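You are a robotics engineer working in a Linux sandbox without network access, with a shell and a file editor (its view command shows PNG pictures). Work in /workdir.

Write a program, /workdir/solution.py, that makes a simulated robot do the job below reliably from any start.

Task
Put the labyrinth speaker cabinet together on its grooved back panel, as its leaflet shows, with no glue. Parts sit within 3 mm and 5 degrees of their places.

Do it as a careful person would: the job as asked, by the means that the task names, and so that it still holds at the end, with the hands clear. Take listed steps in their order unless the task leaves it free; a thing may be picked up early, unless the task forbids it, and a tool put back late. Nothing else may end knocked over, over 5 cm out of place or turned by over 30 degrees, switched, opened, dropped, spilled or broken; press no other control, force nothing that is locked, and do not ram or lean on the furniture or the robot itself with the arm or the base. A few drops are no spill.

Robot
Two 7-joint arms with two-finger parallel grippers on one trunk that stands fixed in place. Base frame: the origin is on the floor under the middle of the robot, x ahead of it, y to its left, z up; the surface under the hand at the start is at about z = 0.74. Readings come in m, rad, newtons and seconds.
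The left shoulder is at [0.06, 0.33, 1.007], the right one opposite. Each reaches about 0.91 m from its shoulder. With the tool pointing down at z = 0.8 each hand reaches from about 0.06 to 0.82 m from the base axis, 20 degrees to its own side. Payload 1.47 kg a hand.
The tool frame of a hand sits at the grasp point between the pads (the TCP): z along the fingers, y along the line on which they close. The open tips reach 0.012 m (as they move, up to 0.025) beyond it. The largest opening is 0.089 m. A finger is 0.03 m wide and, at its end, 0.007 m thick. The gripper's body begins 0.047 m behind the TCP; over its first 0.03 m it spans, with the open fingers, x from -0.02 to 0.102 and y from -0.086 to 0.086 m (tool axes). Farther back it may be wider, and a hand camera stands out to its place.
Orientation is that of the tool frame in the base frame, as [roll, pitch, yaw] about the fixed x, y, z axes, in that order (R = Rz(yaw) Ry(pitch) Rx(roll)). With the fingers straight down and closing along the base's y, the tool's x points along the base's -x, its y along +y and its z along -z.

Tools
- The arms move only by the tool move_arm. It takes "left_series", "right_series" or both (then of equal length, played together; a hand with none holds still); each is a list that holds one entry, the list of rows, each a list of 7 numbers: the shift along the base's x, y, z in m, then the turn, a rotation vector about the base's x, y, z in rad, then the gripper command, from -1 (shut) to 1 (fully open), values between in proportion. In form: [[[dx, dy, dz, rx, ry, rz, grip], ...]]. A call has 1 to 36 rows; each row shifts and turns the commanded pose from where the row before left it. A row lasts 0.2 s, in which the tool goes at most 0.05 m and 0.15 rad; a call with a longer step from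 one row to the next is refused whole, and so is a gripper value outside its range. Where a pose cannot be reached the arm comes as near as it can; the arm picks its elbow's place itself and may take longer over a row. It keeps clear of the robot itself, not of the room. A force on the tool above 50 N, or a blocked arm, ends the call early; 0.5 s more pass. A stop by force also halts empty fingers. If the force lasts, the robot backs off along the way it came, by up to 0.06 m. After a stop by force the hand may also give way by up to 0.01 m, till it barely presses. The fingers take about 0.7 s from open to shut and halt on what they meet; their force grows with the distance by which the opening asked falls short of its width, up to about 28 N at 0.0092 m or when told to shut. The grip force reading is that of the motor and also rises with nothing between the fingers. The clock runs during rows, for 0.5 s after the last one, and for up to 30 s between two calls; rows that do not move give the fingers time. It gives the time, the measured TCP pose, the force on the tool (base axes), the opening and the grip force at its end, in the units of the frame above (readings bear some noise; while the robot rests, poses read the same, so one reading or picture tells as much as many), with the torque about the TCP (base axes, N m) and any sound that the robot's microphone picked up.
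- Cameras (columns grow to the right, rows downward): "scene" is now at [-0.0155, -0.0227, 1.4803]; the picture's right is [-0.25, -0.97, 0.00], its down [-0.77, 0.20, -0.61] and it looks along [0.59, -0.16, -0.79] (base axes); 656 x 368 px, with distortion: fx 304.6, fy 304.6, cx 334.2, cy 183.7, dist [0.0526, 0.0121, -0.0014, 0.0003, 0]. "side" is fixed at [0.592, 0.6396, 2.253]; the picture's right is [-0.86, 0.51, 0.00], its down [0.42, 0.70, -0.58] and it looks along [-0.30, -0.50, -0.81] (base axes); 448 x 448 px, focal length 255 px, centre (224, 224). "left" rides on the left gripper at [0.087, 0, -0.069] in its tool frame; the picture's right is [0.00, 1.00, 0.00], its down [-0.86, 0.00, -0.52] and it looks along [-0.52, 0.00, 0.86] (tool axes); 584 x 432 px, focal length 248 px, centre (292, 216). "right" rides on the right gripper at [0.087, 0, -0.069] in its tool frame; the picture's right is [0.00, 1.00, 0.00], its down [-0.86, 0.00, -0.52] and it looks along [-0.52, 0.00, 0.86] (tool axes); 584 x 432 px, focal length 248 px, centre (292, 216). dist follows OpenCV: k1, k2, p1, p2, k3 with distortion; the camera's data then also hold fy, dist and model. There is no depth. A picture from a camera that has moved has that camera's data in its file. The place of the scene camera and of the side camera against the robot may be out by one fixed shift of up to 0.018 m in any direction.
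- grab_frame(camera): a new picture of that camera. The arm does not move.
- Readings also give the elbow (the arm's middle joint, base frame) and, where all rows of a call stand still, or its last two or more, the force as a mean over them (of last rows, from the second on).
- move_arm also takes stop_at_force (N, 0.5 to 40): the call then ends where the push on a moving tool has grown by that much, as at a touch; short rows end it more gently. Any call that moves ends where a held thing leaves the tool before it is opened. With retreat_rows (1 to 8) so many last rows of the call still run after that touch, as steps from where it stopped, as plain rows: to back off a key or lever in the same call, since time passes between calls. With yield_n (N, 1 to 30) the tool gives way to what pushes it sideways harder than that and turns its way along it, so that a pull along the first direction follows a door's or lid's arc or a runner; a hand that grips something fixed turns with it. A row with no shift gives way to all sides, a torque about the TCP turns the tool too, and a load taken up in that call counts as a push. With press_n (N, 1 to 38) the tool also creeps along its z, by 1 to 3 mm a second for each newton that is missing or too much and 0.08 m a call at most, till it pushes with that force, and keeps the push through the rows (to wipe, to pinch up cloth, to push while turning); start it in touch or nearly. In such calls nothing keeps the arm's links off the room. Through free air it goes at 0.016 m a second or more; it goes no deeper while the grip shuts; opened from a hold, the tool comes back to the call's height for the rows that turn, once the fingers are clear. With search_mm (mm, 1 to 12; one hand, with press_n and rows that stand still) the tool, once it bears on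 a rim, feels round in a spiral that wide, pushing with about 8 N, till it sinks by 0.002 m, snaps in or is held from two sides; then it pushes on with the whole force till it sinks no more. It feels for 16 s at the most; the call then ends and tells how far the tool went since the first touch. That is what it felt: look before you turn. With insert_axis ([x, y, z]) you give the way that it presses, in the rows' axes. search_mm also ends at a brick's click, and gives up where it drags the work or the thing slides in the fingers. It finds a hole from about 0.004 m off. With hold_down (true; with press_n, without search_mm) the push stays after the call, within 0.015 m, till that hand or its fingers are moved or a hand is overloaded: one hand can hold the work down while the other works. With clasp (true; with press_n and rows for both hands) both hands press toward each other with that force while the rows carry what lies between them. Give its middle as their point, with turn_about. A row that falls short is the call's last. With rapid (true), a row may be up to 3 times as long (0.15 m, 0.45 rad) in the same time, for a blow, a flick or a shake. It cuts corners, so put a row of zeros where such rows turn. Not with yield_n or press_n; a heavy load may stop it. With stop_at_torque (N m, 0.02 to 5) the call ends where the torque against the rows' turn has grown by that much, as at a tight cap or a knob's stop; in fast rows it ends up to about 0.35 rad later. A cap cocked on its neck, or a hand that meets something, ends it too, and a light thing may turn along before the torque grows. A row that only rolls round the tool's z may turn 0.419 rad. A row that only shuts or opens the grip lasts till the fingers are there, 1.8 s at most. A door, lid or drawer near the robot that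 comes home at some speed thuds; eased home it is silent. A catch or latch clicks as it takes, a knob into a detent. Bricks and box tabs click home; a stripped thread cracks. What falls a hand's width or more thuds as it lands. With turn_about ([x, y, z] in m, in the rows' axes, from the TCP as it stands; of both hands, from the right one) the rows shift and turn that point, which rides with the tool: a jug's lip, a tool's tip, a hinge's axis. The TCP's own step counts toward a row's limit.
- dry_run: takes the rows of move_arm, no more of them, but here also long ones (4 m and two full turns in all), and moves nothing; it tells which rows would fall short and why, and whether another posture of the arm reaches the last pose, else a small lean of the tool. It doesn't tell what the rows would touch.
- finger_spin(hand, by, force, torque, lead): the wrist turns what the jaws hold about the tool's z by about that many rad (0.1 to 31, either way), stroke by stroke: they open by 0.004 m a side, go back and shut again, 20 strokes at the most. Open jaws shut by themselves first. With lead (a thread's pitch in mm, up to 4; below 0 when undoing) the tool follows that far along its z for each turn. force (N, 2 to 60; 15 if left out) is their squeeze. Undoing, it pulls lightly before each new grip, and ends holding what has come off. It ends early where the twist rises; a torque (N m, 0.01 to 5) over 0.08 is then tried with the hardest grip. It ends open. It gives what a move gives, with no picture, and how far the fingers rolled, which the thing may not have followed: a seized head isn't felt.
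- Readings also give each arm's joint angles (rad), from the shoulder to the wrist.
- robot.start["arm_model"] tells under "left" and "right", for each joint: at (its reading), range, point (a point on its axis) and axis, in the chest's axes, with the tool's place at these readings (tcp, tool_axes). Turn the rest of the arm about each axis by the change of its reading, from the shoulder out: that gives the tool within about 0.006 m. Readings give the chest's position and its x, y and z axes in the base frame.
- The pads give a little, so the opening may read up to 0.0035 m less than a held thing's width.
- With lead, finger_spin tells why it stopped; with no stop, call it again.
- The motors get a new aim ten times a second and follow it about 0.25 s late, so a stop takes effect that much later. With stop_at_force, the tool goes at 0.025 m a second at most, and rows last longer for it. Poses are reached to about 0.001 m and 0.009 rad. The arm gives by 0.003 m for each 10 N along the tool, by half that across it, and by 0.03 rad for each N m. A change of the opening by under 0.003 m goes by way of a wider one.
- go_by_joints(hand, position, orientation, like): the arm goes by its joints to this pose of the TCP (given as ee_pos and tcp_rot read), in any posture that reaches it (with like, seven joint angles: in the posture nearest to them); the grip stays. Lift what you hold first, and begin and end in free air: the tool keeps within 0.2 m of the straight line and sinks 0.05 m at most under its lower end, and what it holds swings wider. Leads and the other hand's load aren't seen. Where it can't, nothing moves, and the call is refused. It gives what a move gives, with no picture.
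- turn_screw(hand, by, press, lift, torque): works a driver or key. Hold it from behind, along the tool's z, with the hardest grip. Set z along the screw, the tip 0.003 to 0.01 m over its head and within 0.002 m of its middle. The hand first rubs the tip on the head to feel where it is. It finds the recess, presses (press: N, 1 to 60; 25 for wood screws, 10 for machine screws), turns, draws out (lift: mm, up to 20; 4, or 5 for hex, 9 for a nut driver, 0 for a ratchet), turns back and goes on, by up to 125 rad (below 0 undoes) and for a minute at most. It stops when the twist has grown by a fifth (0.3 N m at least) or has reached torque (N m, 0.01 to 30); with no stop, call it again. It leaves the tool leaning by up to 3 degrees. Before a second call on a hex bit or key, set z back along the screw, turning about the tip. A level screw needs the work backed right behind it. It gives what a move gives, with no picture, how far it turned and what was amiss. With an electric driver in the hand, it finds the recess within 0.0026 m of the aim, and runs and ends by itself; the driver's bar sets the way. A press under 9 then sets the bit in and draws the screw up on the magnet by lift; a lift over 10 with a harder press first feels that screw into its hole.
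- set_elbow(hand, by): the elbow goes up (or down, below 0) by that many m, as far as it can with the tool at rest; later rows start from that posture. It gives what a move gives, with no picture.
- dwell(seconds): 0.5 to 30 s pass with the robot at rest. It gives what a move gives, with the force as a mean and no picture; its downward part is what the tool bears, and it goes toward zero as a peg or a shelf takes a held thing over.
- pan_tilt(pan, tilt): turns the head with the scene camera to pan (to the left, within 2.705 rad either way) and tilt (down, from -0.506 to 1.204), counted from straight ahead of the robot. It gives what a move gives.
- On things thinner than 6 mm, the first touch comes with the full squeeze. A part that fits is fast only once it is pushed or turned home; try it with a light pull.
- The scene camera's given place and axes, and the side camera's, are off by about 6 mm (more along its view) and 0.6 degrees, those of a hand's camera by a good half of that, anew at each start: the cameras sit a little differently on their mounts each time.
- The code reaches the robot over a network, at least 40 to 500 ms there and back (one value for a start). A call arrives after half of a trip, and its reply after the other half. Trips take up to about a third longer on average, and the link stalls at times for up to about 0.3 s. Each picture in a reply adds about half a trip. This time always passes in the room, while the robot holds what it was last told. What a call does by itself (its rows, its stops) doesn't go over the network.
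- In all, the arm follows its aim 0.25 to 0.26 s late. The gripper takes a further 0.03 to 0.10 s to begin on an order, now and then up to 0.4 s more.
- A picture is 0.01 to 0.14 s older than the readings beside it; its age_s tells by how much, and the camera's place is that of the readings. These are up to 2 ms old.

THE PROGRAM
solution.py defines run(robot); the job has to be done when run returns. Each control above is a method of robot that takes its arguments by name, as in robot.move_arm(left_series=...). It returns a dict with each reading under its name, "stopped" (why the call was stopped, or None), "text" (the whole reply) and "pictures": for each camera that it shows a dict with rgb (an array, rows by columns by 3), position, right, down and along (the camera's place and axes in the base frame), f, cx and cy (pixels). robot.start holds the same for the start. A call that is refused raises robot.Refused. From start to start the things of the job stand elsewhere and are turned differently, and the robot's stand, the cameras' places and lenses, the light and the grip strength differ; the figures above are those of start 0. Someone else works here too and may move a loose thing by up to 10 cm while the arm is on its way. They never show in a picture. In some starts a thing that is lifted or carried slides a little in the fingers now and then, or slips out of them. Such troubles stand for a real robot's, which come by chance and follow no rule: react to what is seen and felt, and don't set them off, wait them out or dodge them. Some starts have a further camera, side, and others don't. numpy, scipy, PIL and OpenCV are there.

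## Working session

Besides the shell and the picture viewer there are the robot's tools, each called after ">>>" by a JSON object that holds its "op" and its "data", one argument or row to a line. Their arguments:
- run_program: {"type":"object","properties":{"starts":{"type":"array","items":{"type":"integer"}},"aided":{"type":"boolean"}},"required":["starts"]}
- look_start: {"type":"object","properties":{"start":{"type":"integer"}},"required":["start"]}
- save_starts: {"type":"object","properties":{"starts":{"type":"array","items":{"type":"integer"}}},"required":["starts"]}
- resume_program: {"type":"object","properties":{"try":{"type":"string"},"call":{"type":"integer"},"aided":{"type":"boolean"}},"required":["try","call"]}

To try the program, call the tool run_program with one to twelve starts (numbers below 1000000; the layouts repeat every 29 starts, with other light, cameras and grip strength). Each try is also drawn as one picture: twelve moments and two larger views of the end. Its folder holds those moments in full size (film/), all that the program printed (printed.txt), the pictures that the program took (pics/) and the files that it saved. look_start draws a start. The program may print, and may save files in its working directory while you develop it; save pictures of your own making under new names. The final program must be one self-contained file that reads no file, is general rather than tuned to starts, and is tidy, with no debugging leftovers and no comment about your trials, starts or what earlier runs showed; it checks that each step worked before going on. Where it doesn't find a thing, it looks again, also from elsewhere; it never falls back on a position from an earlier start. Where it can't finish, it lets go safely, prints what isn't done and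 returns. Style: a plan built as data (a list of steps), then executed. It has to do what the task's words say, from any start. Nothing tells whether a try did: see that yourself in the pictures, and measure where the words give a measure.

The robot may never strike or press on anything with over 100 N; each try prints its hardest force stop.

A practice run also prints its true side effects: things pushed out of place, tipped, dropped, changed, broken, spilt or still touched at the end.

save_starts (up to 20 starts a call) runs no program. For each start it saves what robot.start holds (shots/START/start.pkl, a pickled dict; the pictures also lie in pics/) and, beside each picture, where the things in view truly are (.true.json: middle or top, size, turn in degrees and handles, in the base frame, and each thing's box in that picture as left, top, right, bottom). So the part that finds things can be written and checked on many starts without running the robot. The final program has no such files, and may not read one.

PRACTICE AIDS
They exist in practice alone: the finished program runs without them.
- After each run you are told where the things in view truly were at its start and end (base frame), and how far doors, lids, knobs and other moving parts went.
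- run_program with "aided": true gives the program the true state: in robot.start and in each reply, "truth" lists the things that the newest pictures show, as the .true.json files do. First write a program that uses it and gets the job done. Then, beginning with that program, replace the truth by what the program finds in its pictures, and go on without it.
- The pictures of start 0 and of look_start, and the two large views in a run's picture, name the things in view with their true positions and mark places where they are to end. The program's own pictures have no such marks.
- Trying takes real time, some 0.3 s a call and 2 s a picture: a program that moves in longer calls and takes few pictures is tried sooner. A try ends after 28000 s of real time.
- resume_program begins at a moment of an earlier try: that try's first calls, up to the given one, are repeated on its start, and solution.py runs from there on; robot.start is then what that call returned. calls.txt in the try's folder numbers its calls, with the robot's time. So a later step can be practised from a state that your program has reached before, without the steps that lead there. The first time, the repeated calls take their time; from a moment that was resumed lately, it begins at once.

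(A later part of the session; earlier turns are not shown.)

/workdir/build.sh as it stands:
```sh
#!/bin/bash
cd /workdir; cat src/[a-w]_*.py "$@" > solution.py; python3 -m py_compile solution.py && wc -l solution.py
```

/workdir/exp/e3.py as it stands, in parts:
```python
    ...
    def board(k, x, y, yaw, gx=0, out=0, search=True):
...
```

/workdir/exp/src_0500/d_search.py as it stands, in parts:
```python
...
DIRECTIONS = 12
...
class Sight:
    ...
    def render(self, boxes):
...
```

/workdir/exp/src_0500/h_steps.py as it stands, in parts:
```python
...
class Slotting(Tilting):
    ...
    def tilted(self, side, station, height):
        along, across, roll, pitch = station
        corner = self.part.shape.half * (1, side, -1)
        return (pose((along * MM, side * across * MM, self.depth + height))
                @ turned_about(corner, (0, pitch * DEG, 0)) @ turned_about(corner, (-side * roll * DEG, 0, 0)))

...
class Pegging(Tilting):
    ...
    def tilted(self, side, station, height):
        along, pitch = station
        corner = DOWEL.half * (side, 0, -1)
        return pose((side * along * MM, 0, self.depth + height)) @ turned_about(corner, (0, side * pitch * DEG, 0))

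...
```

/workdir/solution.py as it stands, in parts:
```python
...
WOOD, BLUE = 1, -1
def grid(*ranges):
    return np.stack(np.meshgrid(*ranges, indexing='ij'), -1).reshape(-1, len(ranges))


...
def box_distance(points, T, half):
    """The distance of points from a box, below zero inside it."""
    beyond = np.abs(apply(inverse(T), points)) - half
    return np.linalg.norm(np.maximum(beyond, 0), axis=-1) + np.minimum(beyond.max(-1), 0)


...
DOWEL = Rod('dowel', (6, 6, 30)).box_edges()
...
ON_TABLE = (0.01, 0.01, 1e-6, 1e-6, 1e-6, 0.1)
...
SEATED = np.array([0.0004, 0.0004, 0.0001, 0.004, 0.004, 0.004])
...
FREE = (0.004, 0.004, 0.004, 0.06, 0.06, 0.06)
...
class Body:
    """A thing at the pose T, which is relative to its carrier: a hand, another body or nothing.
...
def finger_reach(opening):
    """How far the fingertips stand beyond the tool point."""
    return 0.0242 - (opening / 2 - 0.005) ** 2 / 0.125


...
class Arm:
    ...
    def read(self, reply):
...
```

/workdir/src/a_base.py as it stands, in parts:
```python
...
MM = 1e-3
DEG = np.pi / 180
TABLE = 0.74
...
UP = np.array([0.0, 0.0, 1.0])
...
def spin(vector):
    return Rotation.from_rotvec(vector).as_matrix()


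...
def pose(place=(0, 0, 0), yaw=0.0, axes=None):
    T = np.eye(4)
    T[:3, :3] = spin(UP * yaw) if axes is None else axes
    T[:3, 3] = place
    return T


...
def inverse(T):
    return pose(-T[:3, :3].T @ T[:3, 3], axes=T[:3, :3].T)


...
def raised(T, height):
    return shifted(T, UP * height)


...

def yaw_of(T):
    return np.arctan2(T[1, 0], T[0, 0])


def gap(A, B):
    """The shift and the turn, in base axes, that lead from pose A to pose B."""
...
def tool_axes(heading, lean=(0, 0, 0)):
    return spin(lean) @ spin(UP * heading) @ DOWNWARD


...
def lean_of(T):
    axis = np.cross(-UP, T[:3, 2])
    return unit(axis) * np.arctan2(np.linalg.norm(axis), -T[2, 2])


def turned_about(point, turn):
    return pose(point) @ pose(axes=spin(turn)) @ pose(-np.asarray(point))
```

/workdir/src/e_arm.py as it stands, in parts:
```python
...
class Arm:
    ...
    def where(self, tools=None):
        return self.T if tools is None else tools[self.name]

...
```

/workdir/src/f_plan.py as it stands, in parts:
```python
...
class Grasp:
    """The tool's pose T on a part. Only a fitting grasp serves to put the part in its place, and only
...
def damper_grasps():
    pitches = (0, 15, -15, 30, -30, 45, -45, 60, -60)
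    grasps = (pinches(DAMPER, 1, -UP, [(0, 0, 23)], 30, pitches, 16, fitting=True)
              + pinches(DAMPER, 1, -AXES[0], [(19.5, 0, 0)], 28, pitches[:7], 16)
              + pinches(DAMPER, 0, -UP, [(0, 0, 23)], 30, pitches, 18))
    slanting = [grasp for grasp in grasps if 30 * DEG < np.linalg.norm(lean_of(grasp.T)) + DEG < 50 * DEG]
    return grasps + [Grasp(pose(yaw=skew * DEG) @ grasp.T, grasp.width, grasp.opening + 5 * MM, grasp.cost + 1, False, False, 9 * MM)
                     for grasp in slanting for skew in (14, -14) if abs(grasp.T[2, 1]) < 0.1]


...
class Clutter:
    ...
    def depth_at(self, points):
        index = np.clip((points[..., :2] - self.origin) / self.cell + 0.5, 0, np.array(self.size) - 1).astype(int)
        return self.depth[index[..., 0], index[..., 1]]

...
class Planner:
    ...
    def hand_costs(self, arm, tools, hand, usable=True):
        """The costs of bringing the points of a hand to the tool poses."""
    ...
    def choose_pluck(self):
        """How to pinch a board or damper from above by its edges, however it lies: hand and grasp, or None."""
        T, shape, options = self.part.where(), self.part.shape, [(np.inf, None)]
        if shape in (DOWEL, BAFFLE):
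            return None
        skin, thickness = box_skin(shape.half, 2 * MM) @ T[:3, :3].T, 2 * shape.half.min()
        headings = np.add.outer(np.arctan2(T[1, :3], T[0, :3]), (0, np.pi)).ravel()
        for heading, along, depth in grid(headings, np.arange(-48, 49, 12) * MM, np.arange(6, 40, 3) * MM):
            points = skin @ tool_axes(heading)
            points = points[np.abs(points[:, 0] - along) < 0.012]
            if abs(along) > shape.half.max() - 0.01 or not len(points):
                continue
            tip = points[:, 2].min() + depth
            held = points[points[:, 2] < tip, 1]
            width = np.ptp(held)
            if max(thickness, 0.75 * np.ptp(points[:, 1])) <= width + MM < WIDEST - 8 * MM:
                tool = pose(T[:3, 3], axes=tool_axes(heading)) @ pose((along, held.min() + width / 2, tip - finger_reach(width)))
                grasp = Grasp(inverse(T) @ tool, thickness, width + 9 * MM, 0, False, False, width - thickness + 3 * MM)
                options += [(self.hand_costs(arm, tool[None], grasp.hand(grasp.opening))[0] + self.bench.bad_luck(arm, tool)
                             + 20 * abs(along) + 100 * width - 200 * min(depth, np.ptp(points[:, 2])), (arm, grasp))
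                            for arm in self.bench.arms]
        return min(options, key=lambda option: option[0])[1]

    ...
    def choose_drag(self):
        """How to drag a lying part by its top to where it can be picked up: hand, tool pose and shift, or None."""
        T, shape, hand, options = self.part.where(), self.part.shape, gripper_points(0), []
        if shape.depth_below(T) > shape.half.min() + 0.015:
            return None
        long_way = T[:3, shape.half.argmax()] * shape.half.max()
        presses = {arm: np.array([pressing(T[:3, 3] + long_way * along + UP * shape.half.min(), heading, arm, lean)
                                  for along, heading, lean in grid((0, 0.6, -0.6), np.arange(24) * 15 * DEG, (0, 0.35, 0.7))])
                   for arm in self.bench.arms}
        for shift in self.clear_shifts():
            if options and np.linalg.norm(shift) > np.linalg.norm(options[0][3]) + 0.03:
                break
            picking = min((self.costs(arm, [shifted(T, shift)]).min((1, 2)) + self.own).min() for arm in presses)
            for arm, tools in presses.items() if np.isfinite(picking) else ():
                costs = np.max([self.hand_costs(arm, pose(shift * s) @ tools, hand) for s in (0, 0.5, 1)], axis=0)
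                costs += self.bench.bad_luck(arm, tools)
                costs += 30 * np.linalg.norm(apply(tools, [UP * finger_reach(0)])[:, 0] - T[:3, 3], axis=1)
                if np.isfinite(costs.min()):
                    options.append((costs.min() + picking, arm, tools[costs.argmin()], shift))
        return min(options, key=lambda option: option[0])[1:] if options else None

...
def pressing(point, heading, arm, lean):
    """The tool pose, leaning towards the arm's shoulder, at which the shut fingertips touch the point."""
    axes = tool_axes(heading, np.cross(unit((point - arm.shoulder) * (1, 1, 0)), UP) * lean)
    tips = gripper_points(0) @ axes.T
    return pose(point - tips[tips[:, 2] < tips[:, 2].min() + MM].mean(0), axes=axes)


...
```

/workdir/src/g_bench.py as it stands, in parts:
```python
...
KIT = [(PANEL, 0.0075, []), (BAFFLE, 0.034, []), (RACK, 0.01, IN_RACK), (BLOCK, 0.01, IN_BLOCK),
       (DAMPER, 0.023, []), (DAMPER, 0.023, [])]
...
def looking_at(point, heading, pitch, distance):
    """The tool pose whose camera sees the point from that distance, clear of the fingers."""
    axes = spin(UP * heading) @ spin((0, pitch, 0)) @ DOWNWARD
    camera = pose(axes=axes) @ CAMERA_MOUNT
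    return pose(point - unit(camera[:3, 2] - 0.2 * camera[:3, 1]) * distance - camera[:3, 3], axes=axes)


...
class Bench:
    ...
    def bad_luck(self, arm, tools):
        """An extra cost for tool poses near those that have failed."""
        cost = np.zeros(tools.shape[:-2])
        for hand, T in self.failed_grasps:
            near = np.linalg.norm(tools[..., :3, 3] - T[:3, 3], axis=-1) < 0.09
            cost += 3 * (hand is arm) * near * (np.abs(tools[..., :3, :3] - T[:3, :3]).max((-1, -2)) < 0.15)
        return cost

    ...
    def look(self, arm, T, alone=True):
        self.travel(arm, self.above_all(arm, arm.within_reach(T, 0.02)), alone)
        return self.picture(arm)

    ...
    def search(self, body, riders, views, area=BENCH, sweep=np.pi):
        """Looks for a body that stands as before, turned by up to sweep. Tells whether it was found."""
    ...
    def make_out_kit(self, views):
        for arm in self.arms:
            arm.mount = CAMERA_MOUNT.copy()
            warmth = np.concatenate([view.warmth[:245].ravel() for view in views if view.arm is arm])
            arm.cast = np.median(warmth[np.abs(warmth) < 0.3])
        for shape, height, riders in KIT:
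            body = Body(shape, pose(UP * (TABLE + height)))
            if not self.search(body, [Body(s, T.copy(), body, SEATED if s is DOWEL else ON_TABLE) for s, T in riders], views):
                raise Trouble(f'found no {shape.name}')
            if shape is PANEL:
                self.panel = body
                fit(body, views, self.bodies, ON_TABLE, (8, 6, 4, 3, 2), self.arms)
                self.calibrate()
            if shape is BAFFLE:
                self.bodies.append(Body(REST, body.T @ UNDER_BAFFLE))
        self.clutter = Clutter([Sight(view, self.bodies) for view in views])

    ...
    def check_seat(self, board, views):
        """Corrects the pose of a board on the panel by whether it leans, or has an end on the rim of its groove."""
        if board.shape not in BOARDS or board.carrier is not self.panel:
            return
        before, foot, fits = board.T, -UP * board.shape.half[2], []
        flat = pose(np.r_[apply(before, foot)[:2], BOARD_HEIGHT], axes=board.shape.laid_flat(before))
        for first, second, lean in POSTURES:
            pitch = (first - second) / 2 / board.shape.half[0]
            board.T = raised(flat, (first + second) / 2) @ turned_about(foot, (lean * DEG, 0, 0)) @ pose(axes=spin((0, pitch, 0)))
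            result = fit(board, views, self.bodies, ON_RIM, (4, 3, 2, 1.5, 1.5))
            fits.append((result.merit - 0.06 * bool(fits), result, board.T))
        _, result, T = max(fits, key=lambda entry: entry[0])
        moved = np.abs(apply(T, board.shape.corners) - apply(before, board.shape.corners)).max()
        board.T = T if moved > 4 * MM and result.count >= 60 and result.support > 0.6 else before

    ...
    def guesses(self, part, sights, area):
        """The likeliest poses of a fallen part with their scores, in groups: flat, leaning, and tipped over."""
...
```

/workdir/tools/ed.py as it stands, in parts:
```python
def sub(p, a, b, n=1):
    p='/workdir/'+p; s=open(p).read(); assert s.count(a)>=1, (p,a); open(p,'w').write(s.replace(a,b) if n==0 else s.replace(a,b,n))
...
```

```bash
cd /workdir; cat src/d_search.py; ./build.sh; python -m pyflakes solution.py 2>&1 | head; python -m pylint --version 2>&1 | head -1; awk 'length>120' solution.py | wc -l;  awk 'length>130' solution.py | wc -l
```

```text
# ---------------------------------------------------------------- searching for things

DIRECTIONS = 12
LEVEL, ANY_WAY = (1, 1, 0, 0, 0, 1), (1, 1, 1, 1, 1, 1)
BENCH = np.array([[0.24, -0.60], [0.96, 0.52]])


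class Sight:
    """What a view shows that the known bodies do not account for."""

    def __init__(self, view, known):
        self.view, self.camera = view, view.camera
        height, width = view.warmth.shape
        pixels = grid(np.arange(height), np.arange(width))[:, ::-1].reshape(height, width, 2)
        self.rays = np.dstack([(pixels - view.centre) / view.focal, np.ones((height, width))]) @ self.camera[:3, :3].T
        self.hidden = ~view.in_frame(pixels) | np.isfinite(self.render(view.hands))
        warmth = view.warmth - view.arm.cast
        self.glare = view.image[..., 0] > 246
        self.tint = WOOD * ((warmth > 0.18) | self.glare) + BLUE * (warmth < -0.3)
        wood, blue = [self.render([(b.where(view.tools), b.shape.half + 1.5 * MM) for b in known if b.shape.tint == tint])
                      for tint in (WOOD, BLUE)]
        self.depth = np.where(self.hidden, 0, np.minimum(wood, blue))
        self.covered = np.isfinite(blue) | (np.isfinite(wood) & (self.tint != BLUE))
        shade = view.shade.mean(2)
        self.glow = np.dstack([np.maximum(warmth, -0.1) + 0.3 * shade, shade]).astype(np.float32)
        self.distance = self.edge_distances(known)

    def render(self, boxes):
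        depth = np.full(self.rays.shape[:2], np.inf)
        for T, half in boxes:
            corners = self.view.project(apply(T, grid(*[(-1, 1)] * 3) * half))
            (x0, y0), (x1, y1) = np.clip([corners.min(0), corners.max(0) + 2], 0, depth.shape[::-1]).astype(int)
            window = np.s_[y0:y1, x0:x1]
            depth[window] = np.minimum(depth[window], first_hit(self.camera[:3, 3], self.rays[window], T, half))
        return depth

    def edge_distances(self, known):
        """For each direction, every pixel's distance to the nearest unexplained edge of that direction."""
        layers = np.dstack([self.view.shade.mean(2), 1.5 * self.view.warmth])
        slopes = [cv2.Sobel(layers, cv2.CV_32F, *order) * 500 for order in ((1, 0), (0, 1))]
        stronger = np.argmax(slopes[0] ** 2 + slopes[1] ** 2, axis=2)[..., None]
        dx, dy = [np.take_along_axis(s, stronger, 2)[..., 0] for s in slopes]
        edges = cv2.Canny(dx.astype(np.int16), dy.astype(np.int16), 100, 200, L2gradient=True) > 0
        explained = np.zeros(edges.shape, np.uint8)
        for body in known:
            _, pixels, normals, _ = self.view.visible_edges(body, known)
            along = normals[:, ::-1] * (2.5, -2.5)
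            cv2.polylines(explained, np.round(np.stack([pixels - along, pixels + along], 1)).astype(np.int32), False, 1, 3)
        edges &= (explained == 0) & ~self.hidden
        angle = np.arctan2(dx, -dy)
        off = [np.abs(wrap(angle - np.pi * k / DIRECTIONS, np.pi)) > 16 * DEG for k in range(DIRECTIONS)]
        return np.array([cv2.distanceTransform((o | ~edges).astype(np.uint8), cv2.DIST_L2, 3) for o in off])

    def locate(self, points):
        """Pixel indices of points in the camera's frame, and whether the points would show."""
        pixels = points[..., :2] / np.maximum(points[..., 2:], 1e-3) * self.view.focal + self.view.centre
        column, row = np.moveaxis(np.clip(pixels + 0.5, 0, np.array(self.depth.shape[::-1]) - 1).astype(int), -1, 0)
        return row, column, (points[..., 2] > 0.02) & (points[..., 2] < self.depth[row, column] + 4 * MM)

    def colour_votes(self, shape, poses):
        """For each pose, the shares of the body that show its colour anew, its colour at all, and another one."""
        relative = inverse(self.camera) @ poses
        row, column, shows = self.locate(shape.core @ relative[:, :3, :3].swapaxes(1, 2) + relative[:, None, :3, 3])
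        right = self.tint[row, column] == shape.tint
        return np.array([shows & right & ~self.covered[row, column], shows & right, shows & ~right]).mean(2)

    def edge_votes(self, shape, poses, blur):
        """For each pose, by how much the edges that are found outweigh those that are missing."""
        rows = shape.rows[np.linspace(0, len(shape.rows) - 1, 120).astype(int)]
        relative = inverse(self.camera) @ poses
        turn, shift = relative[:, :3, :3].swapaxes(1, 2), relative[:, None, :3, 3]
        points, tangents = rows[:, :3] @ turn + shift, rows[:, 3:6] @ turn
        facing = np.minimum(((rows[:, 6:9] @ turn) * points).sum(2), ((rows[:, 9:12] @ turn) * points).sum(2)) < 0
        row, column, shows = self.locate(points)
        heading = tangents[..., :2] * points[..., 2:] - points[..., :2] * tangents[..., 2:]
        direction = np.round(np.arctan2(heading[..., 1], heading[..., 0]) / np.pi * DIRECTIONS).astype(int)
        miss = self.distance[direction % DIRECTIONS, row, column] / (0.7 + blur * self.view.focal / np.abs(points[..., 2]))
        return ((np.exp(-0.5 * miss ** 2) - 0.3) * (shows & facing)).mean(1)

    def ridge_votes(self, poses):
        """For each pose of a dowel, how well each half and each end of it stands out as an even, warm bar."""
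        relative = inverse(self.camera) @ poses
        middle, along = relative[:, None, :3, 3], relative[:, None, :3, 2]
        across = unit(np.cross(middle, along))
        beyond = np.cross(across, unit(middle)) * 3 * MM * (1 + np.abs((along * unit(middle)).sum(2, keepdims=True)))
        length, width = np.hsplit(grid((-15, -12, -6, 0, 6, 12, 15), (-5, -1.8, 0, 1.8, 5)), 2)
        points = middle + (length * along + width * across) * MM + np.fix(length / 15) * beyond
        shows = self.locate(points)[2].reshape(-1, 7, 5)
        pixels = points[..., :2] / points[..., 2:] * self.view.focal + self.view.centre
        glow, shade = np.moveaxis(self.view.sample(pixels, self.glow).reshape(-1, 7, 5, 2), 3, 0)
        bar, around = glow[:, 1:6, 1:4].mean(2), np.where(shows, glow, -np.inf)
        dark = np.maximum(shade[:, 1:6, ::4].max(2) - shade[:, 1:6, 1:4].max(2) - 0.15, 0)
        bar = bar - 0.5 * dark - 0.6 * np.abs(bar - np.median(bar, 1, keepdims=True))
        sides = np.tanh(10 * (bar - around[:, 1:6, ::4].max(2))) * (shows[:, 1:6, 2] & shows[:, 1:6, ::4].any(2))
        ends = np.tanh(10 * (bar[:, ::4] - around[:, ::6, 1:4].max(2))) * (shows[:, 1::4, 2] & shows[:, ::6, 2])
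        return np.c_[sides[:, :3].mean(1), sides[:, 2:].mean(1), ends]


def rate(shape, poses, sights, blur):
    if shape is DOWEL:
        votes = sum(sight.ridge_votes(poses) for sight in sights) / min(len(sights), 3)
        return np.maximum(votes + 0.25, 0).prod(1) ** 0.25 - 0.25 + 0.05 * votes.mean(1)
    total = np.zeros(len(poses))
    for sight in sights:
        new, _, wrong = sight.colour_votes(shape, poses)
        total += sight.edge_votes(shape, poses, blur) + 0.2 * new - 0.5 * wrong
    return total


def in_batches(function, poses):
    return np.concatenate([function(poses[i:i + 4000]) for i in range(0, len(poses), 4000)] or [[]])


def tinted(shape, points, sights):
    """Tells for each point whether it shows, and always in the shape's colour."""
    seen, refuted = np.zeros((2, *points.shape[:-1]), bool)
    for sight in sights:
        row, column, shows = sight.locate(apply(inverse(sight.camera), points))
        right = cv2.dilate((sight.tint == shape.tint).astype(np.uint8), np.ones((9, 9)))[row, column] > 0
        seen |= shows & right
        refuted |= shows & ~right
    return seen & ~refuted


def scatter(shape, T, sights, step, area, sweep):
    """The poses on a grid, level with T and turned from it about the vertical, at which the colours fit the shape."""
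    places = grid(np.arange(*area[:, 0], step), np.arange(*area[:, 1], step), [T[2, 3]])
    places, radius = places[tinted(shape, places, sights)], np.linalg.norm(shape.half[:2])
    yaws = np.linspace(-sweep, sweep, 2 * int(sweep * radius / step + 6), endpoint=False)
    poses = np.tile(np.eye(4), (len(places), len(yaws), 1, 1))
    poses[..., :3, :3] = spin(np.outer(yaws, UP)) @ T[:3, :3]
    poses[..., :3, 3] = places[:, None]
    return coloured(shape, poses.reshape(-1, 4, 4), sights)


def coloured(shape, poses, sights):
    def fits(batch):
        _, right, wrong = sum(sight.colour_votes(shape, batch) for sight in sights)
        return (right > 0.3) & (wrong < 0.3 * right)

    return poses[in_batches(fits, poses) > 0]


class Terrain:
    """The heights of the table and of what is known to stand on it."""
    cell = 2.5 * MM

    def __init__(self, bodies):
        self.size = (np.ptp(BENCH, axis=0) / self.cell).astype(int)
        eye = np.r_[BENCH.mean(0), 1e3]
        rays = grid(*map(np.arange, self.size), [0]) * self.cell + np.r_[BENCH[0], TABLE] - eye
        hits = np.min([np.ones(len(rays))] + [first_hit(eye, rays, b.where(), b.shape.half)
                                              for b in bodies if not b.in_hand()], axis=0)
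        self.heights = (eye[2] + hits * rays[:, 2]).reshape(self.size)

    def height_at(self, places):
        index = np.clip((places - BENCH[0]) / self.cell + 0.5, 0, self.size - 1).astype(int)
        return self.heights[index[..., 0], index[..., 1]]

    def bedded(self, shape, T):
        """The nearest pose in which the shape lies flat on the table or on something else."""
        lowered = self.lowered(shape, shape.laid_flat(T), T[None, :2, 3])[0]
        heights = np.r_[TABLE, self.height_at(T[:2, 3])] + shape.depth_below(lowered)
        lowered[2, 3] = min(*heights, lowered[2, 3], key=lambda z: abs(z - T[2, 3]))
        return lowered

    def lowered(self, shape, axes, places):
        """The poses at which a shape that is turned so comes to touch, when lowered at the places."""
        points = shape.skin @ axes.T
        points = points[(np.abs(shape.skin) > shape.half - 1e-6) @ np.ones(3) > 1 - (len(points) < 400)]
        points[:, :2] -= unit(points[:, :2]) * 0.15 * shape.half.min()
        poses = np.tile(pose(axes=axes), (len(places), 1, 1))
        poses[:, :3, 3] = np.c_[places, (self.height_at(places[:, None] + points[:, :2]) - points[:, 2]).max(1)]
        return poses


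def strew(shape, terrain, sights, places, step, leaning):
    """The poses in which a fallen part might lie, flat on a face or leaning, and where its colour shows."""
    if leaning:
        attitudes = Rotation.random(500, 0).as_matrix()
    else:
        yaws = np.linspace(0, np.pi, int(np.pi * shape.half.max() / step + 6), endpoint=False)
        faces = AXES[1:2] if shape is DOWEL else AXES
        attitudes = [spin(UP * yaw) @ spin(-face * np.pi / 2) for yaw in yaws for face in faces]
        attitudes += [np.eye(3)] * (shape is DOWEL)
    columns = np.c_[places, np.full(len(places), TABLE)][:, None] + np.arange(0.003, 0.1, 0.006)[:, None] * UP
    places, found = places[tinted(shape, columns, sights).any(1)], []
    for axes in attitudes:
        poses = terrain.lowered(shape, axes, places)
        low = poses[:, 2, 3] - terrain.height_at(places) < 0.075
        propped = poses[:, 2, 3] > TABLE + shape.depth_below(axes) + 3 * MM
        found.append(coloured(shape, poses[low & (propped | (not leaning))], sights))
    return np.concatenate(found)


def toppled(shape, T):
    """The poses that a part may pass through as it tips over from T, about either of its long lower edges."""
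    down = -np.sign(T[2, 2])
    return np.array([T @ turned_about(shape.half * (0, side, down), AXES[0] * angle * DEG)
                     for side, angle in grid((1, -1), (0, *range(-90, 91, 12)))])


def distinct(shape, poses, scores, count, apart, by_place=False):
    """The best poses that lie apart from each other, by their corners or by their place alone."""
    order, chosen = np.argsort(-scores)[:5000], []
    corners = apply(poses[order], shape.corners * (not by_place))
    while len(order) and len(chosen) < count:
        chosen.append(order[0])
        away = np.linalg.norm(corners - corners[0], axis=2).max(1) > apart
        order, corners = order[away], corners[away]
    return poses[chosen], scores[chosen]


def climb(shape, poses, sights, step, freedom=LEVEL, count=40):
    """Improves the best poses by ever smaller random changes, and returns them with their scores."""
    random = np.random.default_rng(0)
    scores = in_batches(lambda batch: rate(shape, batch, sights, step * 0.7), poses)
    poses, scores = distinct(shape, poses, scores, count, 2 * step)
    for size in np.geomspace(step * 0.6, 0.7 * MM, 7) if len(poses) else ():
        change = random.normal(size=(len(poses), 30, 6)) * size * freedom
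        change[:, 0] = 0
        trials = np.repeat(poses[:, None], 30, axis=1)
        trials[..., :3, :3] = spin(change[..., 3:].reshape(-1, 3) / shape.half.max()).reshape(-1, 30, 3, 3) @ trials[..., :3, :3]
        trials[..., :3, 3] += change[..., :3]
        rated = rate(shape, trials.reshape(-1, 4, 4), sights, max(size, MM)).reshape(-1, 30)
        poses, scores = trials[np.arange(len(poses)), rated.argmax(1)], rated.max(1)
    return distinct(shape, poses, scores, count, 4 * MM)
2249 solution.py
python3.13: No module named pyflakes
python3.13: No module named pylint
20
1
```

```bash
cd /workdir; cat > tools/lint.py <<'E'
import ast,re,collections
src=open('/workdir/solution.py').read(); t=ast.parse(src)
words=collections.Counter(re.findall(r'[A-Za-z_]\w*',src))
for n in ast.walk(t):
    if isinstance(n,(ast.FunctionDef,ast.ClassDef)) and words[n.name]<2 and n.name!='run': print('unused def',n.name)
    if isinstance(n,ast.Attribute) and isinstance(n.ctx,ast.Store) and words[n.attr]<2: print('unused attr',n.attr)
    if isinstance(n,ast.FunctionDef):
        st={x.id for x in ast.walk(n) if isinstance(x,ast.Name) and isinstance(x.ctx,ast.Store)}|{a.arg for a in n.args.args}
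        ld={x.id for x in ast.walk(n) if isinstance(x,ast.Name) and isinstance(x.ctx,ast.Load)}
        u=st-ld-{'_','self'}
        if u: print('unused local',n.name,u)
for n in t.body:
    if isinstance(n,ast.Assign):
        for x in ast.walk(n):
            if isinstance(x,ast.Name) and isinstance(x.ctx,ast.Store) and words[x.id]<2: print('unused global',x.id)
    if isinstance(n,(ast.Import,ast.ImportFrom)):
        for a in n.names:
            if words[a.asname or a.name]<2: print('unused import',a.name)
for i,l in enumerate(src.split('\n')):
    if len(l)>120: print(i+1,len(l),l.strip()[:140])
E
python tools/lint.py
```

```text
unused def yaw_of
unused local edges {'eye'}
unused local put {'entry'}
unused local put {'entry'}
unused local tilted {'side'}
62 123 return np.asarray(points, float) @ T[..., :3, :3].swapaxes(-1, -2) + (T[:3, 3] if T.ndim == 2 else T[..., None, :3, 3])
533 122 wood, blue = [self.render([(b.where(view.tools), b.shape.half + 1.5 * MM) for b in known if b.shape.tint == tint])
561 123 cv2.polylines(explained, np.round(np.stack([pixels - along, pixels + along], 1)).astype(np.int32), False, 1, 3)
590 123 miss = self.distance[direction % DIRECTIONS, row, column] / (0.7 + blur * self.view.focal / np.abs(points[..., 2]))
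736 129 trials[..., :3, :3] = spin(change[..., 3:].reshape(-1, 3) / shape.half.max()).reshape(-1, 30, 3, 3) @ trials[..., :3, :3]
836 122 path += [pose(T[:3, 3] - shift * s, axes=spin(-turn * s) @ T[:3, :3]) for s in np.arange(count)[::-1] / count]
986 133 return grasps + [Grasp(pose(yaw=skew * DEG) @ grasp.T, grasp.width, grasp.opening + 5 * MM, grasp.cost + 1, False, False, 9 * MM)
1048 124 taken = cv2.morphologyEx(cv2.morphologyEx(taken, cv2.MORPH_OPEN, np.ones((5, 5))), cv2.MORPH_CLOSE, np.ones((7, 7)))
1049 130 self.depth = (cv2.distanceTransform(taken, cv2.DIST_L2, 3) - cv2.distanceTransform(1 - taken, cv2.DIST_L2, 3)) * self.cell
1112 128 turned, fits = np.array(poses)[:, None] @ self.symmetries, np.arange(len(self.symmetries)) < self.handling.fitting_turns
1113 124 return np.array([self.hand_costs(arm, turned @ grasp.T, grasp.hand(grasp.width + spare if spare else grasp.opening),
1141 129 tool = pose(T[:3, 3], axes=tool_axes(heading)) @ pose((along, held.min() + width / 2, tip - finger_reach(width)))
1143 124 options += [(self.hand_costs(arm, tool[None], grasp.hand(grasp.opening))[0] + self.bench.bad_luck(arm, tool)
1156 121 rooms = [box_distance(path, *other).min(1) for other in others] + [-self.bench.clutter.depth_at(path).max(1)]
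1167 126 for along, heading, lean in grid((0, 0.6, -0.6), np.arange(24) * 15 * DEG, (0, 0.35, 0.7))])
1417 125 views.append(self.look(arm, looking_at(middle + spin(UP * heading) @ aside, heading, pitch * DEG, distance)))
1453 126 if not self.search(body, [Body(s, T.copy(), body, SEATED if s is DOWEL else ON_TABLE) for s, T in riders], views):
1522 130 board.T = raised(flat, (first + second) / 2) @ turned_about(foot, (lean * DEG, 0, 0)) @ pose(axes=spin((0, pitch, 0)))
1612 121 for play, (poses, scores) in zip((ON_TABLE, FREE)[:1 + self.searched_in_vain], self.guesses(part, sights, area)):
2069 121 return [[self.tilted(side, self.stations[0], 0), self.tilted(side, self.stations[-1], 0)] for side in self.sides]
```

```bash
cd /workdir; grep -l yaw_of tools/* exp/trace.py exp/drop.py exp/fl.py exp/fall2.py 2>/dev/null; python - <<'E'
import sys; sys.path.insert(0,'tools')
from ed import *
sub('src/a_base.py','''def yaw_of(T):
    return np.arctan2(T[1, 0], T[0, 0])


''','')
sub('src/a_base.py','''    return np.asarray(points, float) @ T[..., :3, :3].swapaxes(-1, -2) + (T[:3, 3] if T.ndim == 2 else T[..., None, :3, 3])''',
'''    shift = T[:3, 3] if T.ndim == 2 else T[..., None, :3, 3]
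    return np.asarray(points, float) @ T[..., :3, :3].swapaxes(-1, -2) + shift''')
sub('src/d_search.py','''        wood, blue = [self.render([(b.where(view.tools), b.shape.half + 1.5 * MM) for b in known if b.shape.tint == tint])
                      for tint in (WOOD, BLUE)]''','''        wood, blue = [self.render([(b.where(view.tools), b.shape.half + 1.5 * MM)
                                   for b in known if b.shape.tint == tint]) for tint in (WOOD, BLUE)]''')
sub('src/d_search.py','''            cv2.polylines(explained, np.round(np.stack([pixels - along, pixels + along], 1)).astype(np.int32), False, 1, 3)''',
'''            strokes = np.round(np.stack([pixels - along, pixels + along], 1)).astype(np.int32)
            cv2.polylines(explained, strokes, False, 1, 3)''')
sub('src/d_search.py','''        miss = self.distance[direction % DIRECTIONS, row, column] / (0.7 + blur * self.view.focal / np.abs(points[..., 2]))''',
'''        spread = 0.7 + blur * self.view.focal / np.abs(points[..., 2])
        miss = self.distance[direction % DIRECTIONS, row, column] / spread''')
sub('src/d_search.py','''        trials[..., :3, :3] = spin(change[..., 3:].reshape(-1, 3) / shape.half.max()).reshape(-1, 30, 3, 3) @ trials[..., :3, :3]''',
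'''        turn = spin(change[..., 3:].reshape(-1, 3) / shape.half.max()).reshape(-1, 30, 3, 3)
        trials[..., :3, :3] = turn @ trials[..., :3, :3]''')
sub('src/e_arm.py','''            path += [pose(T[:3, 3] - shift * s, axes=spin(-turn * s) @ T[:3, :3]) for s in np.arange(count)[::-1] / count]''',
'''            path += [pose(T[:3, 3] - shift * left, axes=spin(-turn * left) @ T[:3, :3])
                     for left in np.arange(count)[::-1] / count]''')
sub('src/f_plan.py','''    slanting = [grasp for grasp in grasps if 30 * DEG < np.linalg.norm(lean_of(grasp.T)) + DEG < 50 * DEG]
    return grasps + [Grasp(pose(yaw=skew * DEG) @ grasp.T, grasp.width, grasp.opening + 5 * MM, grasp.cost + 1, False, False, 9 * MM)
                     for grasp in slanting for skew in (14, -14) if abs(grasp.T[2, 1]) < 0.1]''',
'''    slanting = [grasp for grasp in grasps if 25 * DEG < np.linalg.norm(lean_of(grasp.T)) < 50 * DEG]
    askew = [replace(grasp, T=pose(yaw=skew * DEG) @ grasp.T, opening=grasp.opening + 5 * MM, cost=grasp.cost + 1,
                     fitting=False, square=False, slack=9 * MM) for grasp, skew in product(slanting, (14, -14))]
    return grasps + askew''')
sub('src/f_plan.py','''        taken = cv2.morphologyEx(cv2.morphologyEx(taken, cv2.MORPH_OPEN, np.ones((5, 5))), cv2.MORPH_CLOSE, np.ones((7, 7)))
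        self.depth = (cv2.distanceTransform(taken, cv2.DIST_L2, 3) - cv2.distanceTransform(1 - taken, cv2.DIST_L2, 3)) * self.cell''',
'''        taken = cv2.morphologyEx(taken, cv2.MORPH_OPEN, np.ones((5, 5)))
        taken = cv2.morphologyEx(taken, cv2.MORPH_CLOSE, np.ones((7, 7)))
        inside, outside = [cv2.distanceTransform(mask, cv2.DIST_L2, 3) for mask in (taken, 1 - taken)]
        self.depth = (inside - outside) * self.cell''')
sub('src/f_plan.py','''        turned, fits = np.array(poses)[:, None] @ self.symmetries, np.arange(len(self.symmetries)) < self.handling.fitting_turns
        return np.array([self.hand_costs(arm, turned @ grasp.T, grasp.hand(grasp.width + spare if spare else grasp.opening),
                                         (fits & grasp.fitting) | (not fitting)) for grasp in self.grasps])''',
'''        turned = np.array(poses)[:, None] @ self.symmetries
        fits = np.arange(len(self.symmetries)) < self.handling.fitting_turns
        hands = [grasp.hand(grasp.width + spare if spare else grasp.opening) for grasp in self.grasps]
        return np.array([self.hand_costs(arm, turned @ grasp.T, hand, (fits & grasp.fitting) | (not fitting))
                         for grasp, hand in zip(self.grasps, hands)])''')
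sub('src/f_plan.py','''                tool = pose(T[:3, 3], axes=tool_axes(heading)) @ pose((along, held.min() + width / 2, tip - finger_reach(width)))
''','''                place = (along, held.min() + width / 2, tip - finger_reach(width))
                tool = pose(T[:3, 3], axes=tool_axes(heading)) @ pose(place)
''')
sub('src/f_plan.py','''                grasp = Grasp(inverse(T) @ tool, thickness, width + 9 * MM, 0, False, False, width - thickness + 3 * MM)
                options += [(self.hand_costs(arm, tool[None], grasp.hand(grasp.opening))[0] + self.bench.bad_luck(arm, tool)
                             + 20 * abs(along) + 100 * width - 200 * min(depth, np.ptp(points[:, 2])), (arm, grasp))
                            for arm in self.bench.arms]''','''                cost = 20 * abs(along) + 100 * width - 200 * min(depth, np.ptp(points[:, 2]))
                slack = width - thickness + 3 * MM
                grasp = Grasp(inverse(T) @ tool, thickness, width + 9 * MM, cost, False, False, slack)
                options += [(cost + self.hand_costs(arm, tool[None], grasp.hand(grasp.opening))[0]
                             + self.bench.bad_luck(arm, tool), (arm, grasp)) for arm in self.bench.arms]''')
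sub('src/f_plan.py','''            rooms = [box_distance(path, *other).min(1) for other in others] + [-self.bench.clutter.depth_at(path).max(1)]
''','''            rooms = [box_distance(path, *other).min(1) for other in others]
            rooms.append(-self.bench.clutter.depth_at(path).max(1))
''')
sub('src/f_plan.py','''        presses = {arm: np.array([pressing(T[:3, 3] + long_way * along + UP * shape.half.min(), heading, arm, lean)
                                  for along, heading, lean in grid((0, 0.6, -0.6), np.arange(24) * 15 * DEG, (0, 0.35, 0.7))])
                   for arm in self.bench.arms}''','''        ways = grid((0, 0.6, -0.6), np.arange(24) * 15 * DEG, (0, 0.35, 0.7))
        presses = {arm: np.array([pressing(T[:3, 3] + long_way * along + UP * shape.half.min(), heading, arm, lean)
                                  for along, heading, lean in ways]) for arm in self.bench.arms}''')
sub('src/g_bench.py','''                views.append(self.look(arm, looking_at(middle + spin(UP * heading) @ aside, heading, pitch * DEG, distance)))''',
'''                point = middle + spin(UP * heading) @ aside
                views.append(self.look(arm, looking_at(point, heading, pitch * DEG, distance)))''')
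sub('src/g_bench.py','''        for shape, height, riders in KIT:
            body = Body(shape, pose(UP * (TABLE + height)))
            if not self.search(body, [Body(s, T.copy(), body, SEATED if s is DOWEL else ON_TABLE) for s, T in riders], views):''',
'''        for shape, height, contents in KIT:
            body = Body(shape, pose(UP * (TABLE + height)))
            riders = [Body(s, T.copy(), body, SEATED if s is DOWEL else ON_TABLE) for s, T in contents]
            if not self.search(body, riders, views):''')
sub('src/g_bench.py','''            pitch = (first - second) / 2 / board.shape.half[0]
            board.T = raised(flat, (first + second) / 2) @ turned_about(foot, (lean * DEG, 0, 0)) @ pose(axes=spin((0, pitch, 0)))''',
'''            pitched = pose(axes=spin((0, (first - second) / 2 / board.shape.half[0], 0)))
            board.T = raised(flat, (first + second) / 2) @ turned_about(foot, (lean * DEG, 0, 0)) @ pitched''')
sub('src/g_bench.py','''        for play, (poses, scores) in zip((ON_TABLE, FREE)[:1 + self.searched_in_vain], self.guesses(part, sights, area)):''',
'''        plays = (ON_TABLE, FREE) if self.searched_in_vain else (ON_TABLE,)
        for play, (poses, scores) in zip(plays, self.guesses(part, sights, area)):''')
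sub('src/h_steps.py','''        return [[self.tilted(side, self.stations[0], 0), self.tilted(side, self.stations[-1], 0)] for side in self.sides]''',
'''        return [[self.tilted(side, self.stations[k], 0) for k in (0, -1)] for side in self.sides]''')
E
./build.sh; python tools/lint.py; python exp/pk.py 21 27; cp solution.py exp/clean_0540.py; ./build.sh exp/trace.py exp/drop.py; cat exp/drop.json
```

```text
2261 solution.py
unused local edges {'eye'}
unused local put {'entry'}
unused local put {'entry'}
unused local tilted {'side'}
21 035_start79 [ 649. -151.] right lean 0 head -171 w 46 fit True slack 0 askew 0 clut [0.] hand [0.] val 0.1 0.4s
21 035_start79 [ 899. -256.] right lean 45 head -161 w 46 fit False slack 9 askew 0 clut [3.48] hand [6.69] val 9.2 5.3s
27 035_start56 [894. 173.] left lean 45 head 150 w 39 fit False slack 9 askew 0 clut [0.01] hand [2.97] val 8.3 6.2s
27 035_start56 [452.  92.] left lean 0 head 69 w 46 fit True slack 0 askew 0 clut [0.] hand [0.] val 0.1 0.4s
2541 solution.py
{"divider":0.25,"damper":0.4,"short wall":0.35,"long wall":0.45,"dowel":0.85,"baffle":0.8,"delay":[0.6,6.5],"setbacks":8}
```

>>> {"op": "run_program", "data": {
  "starts": [204,210,214,222],
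  "aided": true
}}

```text
start 204: the program ran to its end; ended at 5040 s after 2801 calls; force stops 0; side effects: none; picture: runs/041_start204/film.png
truly, at the start (base frame, m): grooved back panel middle [0.478, -0.1, 0.747], turned -133.0 degrees; long wall middle [0.725, 0.256, 0.778], turned -90.0 degrees; long wall middle [0.685, 0.256, 0.778], turned -90.0 degrees; short wall middle [0.645, 0.256, 0.778], turned -90.0 degrees; short wall middle [0.605, 0.256, 0.778], turned -90.0 degrees; walnut divider middle [0.565, 0.256, 0.778], turned -90.0 degrees; walnut divider middle [0.525, 0.256, 0.778], turned -90.0 degrees; walnut divider middle [0.485, 0.256, 0.778], turned -90.0 degrees; foam damper middle [0.715, 0.071, 0.763], turned 117.0 degrees; foam damper middle [0.549, 0.101, 0.763], turned -136.0 degrees; short dowel middle [0.762, -0.23, 0.764], turned -97.0 degrees; short dowel middle [0.757, -0.266, 0.764], turned -97.0 degrees; short dowel middle [0.753, -0.302, 0.764], turned -97.0 degrees; short dowel middle [0.748, -0.337, 0.764], turned -97.0 degrees; bamboo baffle middle [0.565, -0.376, 0.774], turned -122.0 degrees; blue terminal pack middle [0.48, -0.705, 0.75], turned -3.0 degrees
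truly, at the end (base frame, m): grooved back panel middle [0.48, -0.1, 0.747], turned -133.0 degrees; long wall middle [0.53, -0.147, 0.779], turned -133.0 degrees; long wall middle [0.43, -0.052, 0.779], turned 47.0 degrees; short wall middle [0.405, -0.179, 0.779], turned -43.0 degrees; short wall middle [0.554, -0.02, 0.779], turned 137.0 degrees; walnut divider middle [0.424, -0.132, 0.779], turned 137.0 degrees; walnut divider middle [0.485, -0.121, 0.779], turned 137.0 degrees; walnut divider middle [0.492, -0.059, 0.779], turned 137.0 degrees; foam damper middle [0.455, -0.126, 0.778], turned -133.0 degrees; foam damper middle [0.489, -0.09, 0.778], turned 47.0 degrees; short dowel middle [0.472, -0.209, 0.808], turned 120.0 degrees; bamboo baffle middle [0.569, -0.372, 0.774], turned 0.0 degrees; black banana plug middle [0.53, 0.605, 0.746], turned -90.0 degrees; blue banana plug middle [0.53, 0.565, 0.746], turned -90.0 degrees; black banana plug middle [0.53, 0.645, 0.746], turned -90.0 degrees; blue banana plug middle [0.53, 0.525, 0.746], turned -90.0 degrees
first damper: the damper has left the fingers
first damper: the damper does not come between the fingers
second damper: the damper has left the fingers
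first short wall: the short wall has left the fingers
second short wall: the short wall has left the fingers
first long wall: the long wall does not sit in its place
third dowel: the dowel is not in its hole
third dowel: the dowel is hemmed in
third dowel: the dowel does not come between the fingers
first long wall: the dowel does not come between the fingers
first long wall: the dowel is nowhere to be seen
first long wall: the dowel is hemmed in
first long wall: the dowel is not where it was
second short wall: the dowel is hemmed in
second short wall: the dowel is not where it was
first short wall: the dowel is nowhere to be seen
first long wall: the long wall does not sit in its place
first dowel: the dowel is hemmed in
first dowel: the dowel is not under the fingertips
first dowel: the dowel is hemmed in
first dowel: the dowel is not where it was
first long wall: the long wall is upside down
first long wall: the long wall is upside down
first dowel: the dowel is not where it was
first dowel: the dowel does not come between the fingers
first dowel: the dowel does not come between the fingers
first dowel: the dowel does not come between the fingers
fourth dowel: the dowel has left the fingers
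fourth dowel: the dowel does not come between the fingers
fourth dowel: the dowel is hemmed in
fourth dowel: the dowel lies where the fingers cannot get at it
fourth dowel: the dowel is hemmed in
fourth dowel: the dowel lies where the fingers cannot get at it
fourth dowel: the dowel is hemmed in
fourth dowel: the dowel lies where the fingers cannot get at it
fourth dowel: the dowel is hemmed in
The cabinet is assembled.

start 210: the program ran to its end; ended at 2083 s after 1115 calls; force stops 0; side effects: none; picture: runs/041_start210/film.png
truly, at the start (base frame, m): grooved back panel middle [0.562, -0.012, 0.747], turned -92.0 degrees; long wall middle [0.655, 0.273, 0.778], turned -69.0 degrees; long wall middle [0.618, 0.259, 0.778], turned -69.0 degrees; short wall middle [0.58, 0.245, 0.778], turned -69.0 degrees; short wall middle [0.543, 0.231, 0.778], turned -69.0 degrees; walnut divider middle [0.505, 0.217, 0.778], turned -69.0 degrees; walnut divider middle [0.468, 0.202, 0.778], turned -69.0 degrees; walnut divider middle [0.431, 0.188, 0.778], turned -69.0 degrees; foam damper middle [0.395, 0.003, 0.763], turned 50.0 degrees; foam damper middle [0.704, -0.086, 0.763], turned -97.0 degrees; short dowel middle [0.72, -0.177, 0.764], turned -83.0 degrees; short dowel middle [0.724, -0.212, 0.764], turned -83.0 degrees; short dowel middle [0.729, -0.248, 0.764], turned -83.0 degrees; short dowel middle [0.733, -0.284, 0.764], turned -83.0 degrees; bamboo baffle middle [0.549, -0.374, 0.774], turned -65.0 degrees; blue terminal pack middle [0.48, -0.705, 0.75], turned -3.0 degrees
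truly, at the end (base frame, m): grooved back panel middle [0.584, -0.004, 0.747], turned -91.0 degrees; long wall middle [0.653, -0.005, 0.779], turned -91.0 degrees; long wall middle [0.515, -0.004, 0.779], turned -91.0 degrees; short wall middle [0.582, -0.113, 0.779], turned -1.0 degrees; short wall middle [0.585, 0.104, 0.779], turned -1.0 degrees; walnut divider middle [0.565, -0.066, 0.779], turned -1.0 degrees; walnut divider middle [0.602, -0.017, 0.779], turned 179.0 degrees; walnut divider middle [0.566, 0.034, 0.779], turned 179.0 degrees; foam damper middle [0.584, 0.008, 0.778], turned 89.0 degrees; foam damper middle [0.583, -0.042, 0.778], turned -91.0 degrees; short dowel middle [0.516, 0.081, 0.808], turned -60.0 degrees; short dowel middle [0.654, 0.08, 0.808], turned -106.0 degrees; bamboo baffle middle [0.549, -0.374, 0.774], turned -65.0 degrees; black banana plug middle [0.53, 0.605, 0.746], turned -90.0 degrees; blue banana plug middle [0.53, 0.565, 0.746], turned -90.0 degrees; black banana plug middle [0.53, 0.645, 0.746], turned -90.0 degrees
second divider: the divider is not where it was
first divider: the divider is hemmed in
first divider: the divider does not come between the fingers
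first divider: the divider is hemmed in
first dowel: the left arm did not get there: fell short
second dowel: the dowel has left the fingers
second dowel: the dowel does not come between the fingers
second dowel: the dowel does not come between the fingers
second dowel: the dowel does not come between the fingers
second dowel: the dowel does not come between the fingers
second dowel: the dowel does not come between the fingers
second dowel: the dowel does not come between the fingers
second dowel: the dowel does not come between the fingers
second dowel: the dowel does not come between the fingers
fourth dowel: the dowel has left the fingers
fourth dowel: the dowel is hemmed in
fourth dowel: the dowel is hemmed in
second divider: the back panel is not where it was
The cabinet is assembled.

start 214: the program ran to its end; ended at 3289 s after 1602 calls; force stops 0; side effects: none; picture: runs/041_start214/film.png
truly, at the start (base frame, m): grooved back panel middle [0.49, -0.034, 0.747], turned 34.0 degrees; long wall middle [0.695, 0.249, 0.778], turned -74.0 degrees; long wall middle [0.656, 0.238, 0.778], turned -74.0 degrees; short wall middle [0.618, 0.227, 0.778], turned -74.0 degrees; short wall middle [0.58, 0.216, 0.778], turned -74.0 degrees; walnut divider middle [0.541, 0.205, 0.778], turned -74.0 degrees; walnut divider middle [0.503, 0.193, 0.778], turned -74.0 degrees; walnut divider middle [0.464, 0.182, 0.778], turned -74.0 degrees; foam damper middle [0.691, -0.002, 0.763], turned -103.0 degrees; foam damper middle [0.764, 0.023, 0.763], turned -20.0 degrees; short dowel middle [0.718, -0.105, 0.764], turned -71.0 degrees; short dowel middle [0.73, -0.139, 0.764], turned -71.0 degrees; short dowel middle [0.742, -0.173, 0.764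], turned -71.0 degrees; short dowel middle [0.754, -0.208, 0.764], turned -71.0 degrees; bamboo baffle middle [0.484, -0.383, 0.774], turned -61.0 degrees; panel rack middle [0.58, 0.216, 0.75], turned -74.0 degrees
truly, at the end (base frame, m): grooved back panel middle [0.487, -0.036, 0.747], turned 33.0 degrees; long wall middle [0.449, 0.022, 0.779], turned 33.0 degrees; long wall middle [0.525, -0.093, 0.779], turned 33.0 degrees; short wall middle [0.578, 0.024, 0.779], turned -57.0 degrees; short wall middle [0.396, -0.096, 0.779], turned -57.0 degrees; walnut divider middle [0.549, -0.017, 0.779], turned -57.0 degrees; walnut divider middle [0.487, -0.014, 0.779], turned -57.0 degrees; walnut divider middle [0.465, -0.072, 0.779], turned -57.0 degrees; foam damper middle [0.477, -0.043, 0.778], turned -145.0 degrees; foam damper middle [0.518, -0.016, 0.778], turned 33.0 degrees; bamboo baffle middle [0.486, -0.035, 0.815], turned 34.0 degrees; black banana plug middle [0.53, 0.605, 0.746], turned -90.0 degrees; blue banana plug middle [0.53, 0.565, 0.746], turned -90.0 degrees; black banana plug middle [0.53, 0.645, 0.746], turned -90.0 degrees; blue banana plug middle [0.53, 0.525, 0.746], turned -90.0 degrees; blue terminal pack middle [0.48, -0.705, 0.75], turned -3.0 degrees
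second damper: the damper has left the fingers
second short wall: the short wall is not where it was
first dowel: the dowel is not in its hole
second dowel: the dowel is nowhere to be seen
first dowel: the dowel is hemmed in
first dowel: the dowel is not where it was
first short wall: the short wall has moved in the fingers
second dowel: the dowel is not in its hole
second dowel: the dowel is hemmed in
second dowel: the dowel does not come between the fingers
fourth dowel: the dowel has left the fingers
baffle: the baffle has left the fingers
The cabinet is assembled.

start 222: the program ran to its end; ended at 4290 s after 2417 calls; force stops 0; side effects: lb dowel1 on the floor; picture: runs/041_start222/film.png
truly, at the start (base frame, m): grooved back panel middle [0.415, -0.051, 0.747], turned 177.0 degrees; long wall middle [0.742, 0.242, 0.778], turned -70.0 degrees; long wall middle [0.704, 0.229, 0.778], turned -70.0 degrees; short wall middle [0.667, 0.215, 0.778], turned -70.0 degrees; short wall middle [0.629, 0.202, 0.778], turned -70.0 degrees; walnut divider middle [0.592, 0.188, 0.778], turned -70.0 degrees; walnut divider middle [0.554, 0.175, 0.778], turned -70.0 degrees; walnut divider middle [0.516, 0.161, 0.778], turned -70.0 degrees; foam damper middle [0.623, 0.015, 0.763], turned -137.0 degrees; foam damper middle [0.7, -0.046, 0.763], turned -25.0 degrees; short dowel middle [0.705, -0.161, 0.764], turned -96.0 degrees; short dowel middle [0.701, -0.197, 0.764], turned -96.0 degrees; short dowel middle [0.698, -0.232, 0.764], turned -96.0 degrees; short dowel middle [0.694, -0.268, 0.764], turned -96.0 degrees; bamboo baffle middle [0.551, -0.354, 0.774], turned -79.0 degrees; dowel block middle [0.699, -0.215, 0.75], turned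 -96.0 degrees
truly, at the end (base frame, m): grooved back panel middle [0.419, -0.052, 0.747], turned 177.0 degrees; long wall middle [0.416, -0.121, 0.779], turned 177.0 degrees; long wall middle [0.422, 0.018, 0.779], turned 177.0 degrees; short wall middle [0.31, -0.046, 0.779], turned -93.0 degrees; short wall middle [0.528, -0.056, 0.779], turned -93.0 degrees; walnut divider middle [0.357, -0.03, 0.779], turned -93.0 degrees; walnut divider middle [0.406, -0.069, 0.779], turned -93.0 degrees; walnut divider middle [0.458, -0.035, 0.779], turned -93.0 degrees; foam damper middle [0.433, -0.053, 0.778], turned 177.0 degrees; foam damper middle [0.382, -0.049, 0.778], turned -3.0 degrees; bamboo baffle middle [0.543, -0.351, 0.774], turned 30.0 degrees; black banana plug middle [0.53, 0.605, 0.746], turned -90.0 degrees; blue banana plug middle [0.53, 0.565, 0.746], turned -90.0 degrees; black banana plug middle [0.53, 0.645, 0.746], turned -90.0 degrees; blue terminal pack middle [0.48, -0.705, 0.75], turned -3.0 degrees; blue banana plug middle [0.53, 0.525, 0.746], turned -90.0 degrees
truly, parts that move: kit box inner wall turns from 90 (shut) to 0 (open) degrees: 0 at the start, 0 to 0 on the way, 0 at the end
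first divider: the divider does not sit in its place
third divider: the divider does not sit in its place
first long wall: the long wall has left the fingers
second long wall: the long wall has left the fingers
second long wall: the long wall is hemmed in
second long wall: the long wall does not come between the fingers
second long wall: the long wall is hemmed in
third dowel: the dowel has left the fingers
third dowel: the dowel is not in its hole
fourth dowel: the dowel is nowhere to be seen
third dowel: the dowel does not come between the fingers
third dowel: the dowel does not come between the fingers
third dowel: the dowel does not come between the fingers
third dowel: the dowel does not come between the fingers
third dowel: the dowel does not come between the fingers
third dowel: the dowel does not come between the fingers
third dowel: the dowel does not come between the fingers
fourth dowel: the dowel is not in its hole
fourth dowel: the dowel is hemmed in
fourth dowel: the dowel is hemmed in
fourth dowel: the dowel has left the fingers
fourth dowel: the back panel does not take the dowel
fourth dowel: the dowel is not in its hole
fourth dowel: the dowel is hemmed in
fourth dowel: the dowel does not come between the fingers
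second long wall: the dowel does not come between the fingers
second long wall: the dowel is nowhere to be seen
second long wall: the long wall is upside down
fourth dowel: the dowel does not come between the fingers
The cabinet is assembled.
```

```bash
cd /workdir; for r in runs/041_*; do r=$(basename $r); echo "== $r $(grep END runs/$r/log.txt)"; grep -cE "DROPPED" runs/$r/log.txt; grep -E "GIVEUP|Error|leant" runs/$r/log.txt | cut -c1-160; done
```

```text
== 041_start204 [2800  5039s 3906r] END
7
[2798  5032s 3902r] GIVEUP fourth dowel the dowel is hemmed in
== 041_start210 [1114  2083s 1712r] END
3
[ 794  1459s 1165r] GIVEUP second dowel the dowel does not come between the fingers
== 041_start214 [1601  3289s 2395r] END
8
== 041_start222 [2416  4290s 3310r] END
7
[1529  2651s 2035r] GIVEUP third dowel the dowel does not come between the fingers
[2412  4283s 3307r] GIVEUP fourth dowel the dowel does not come between the fingers
```

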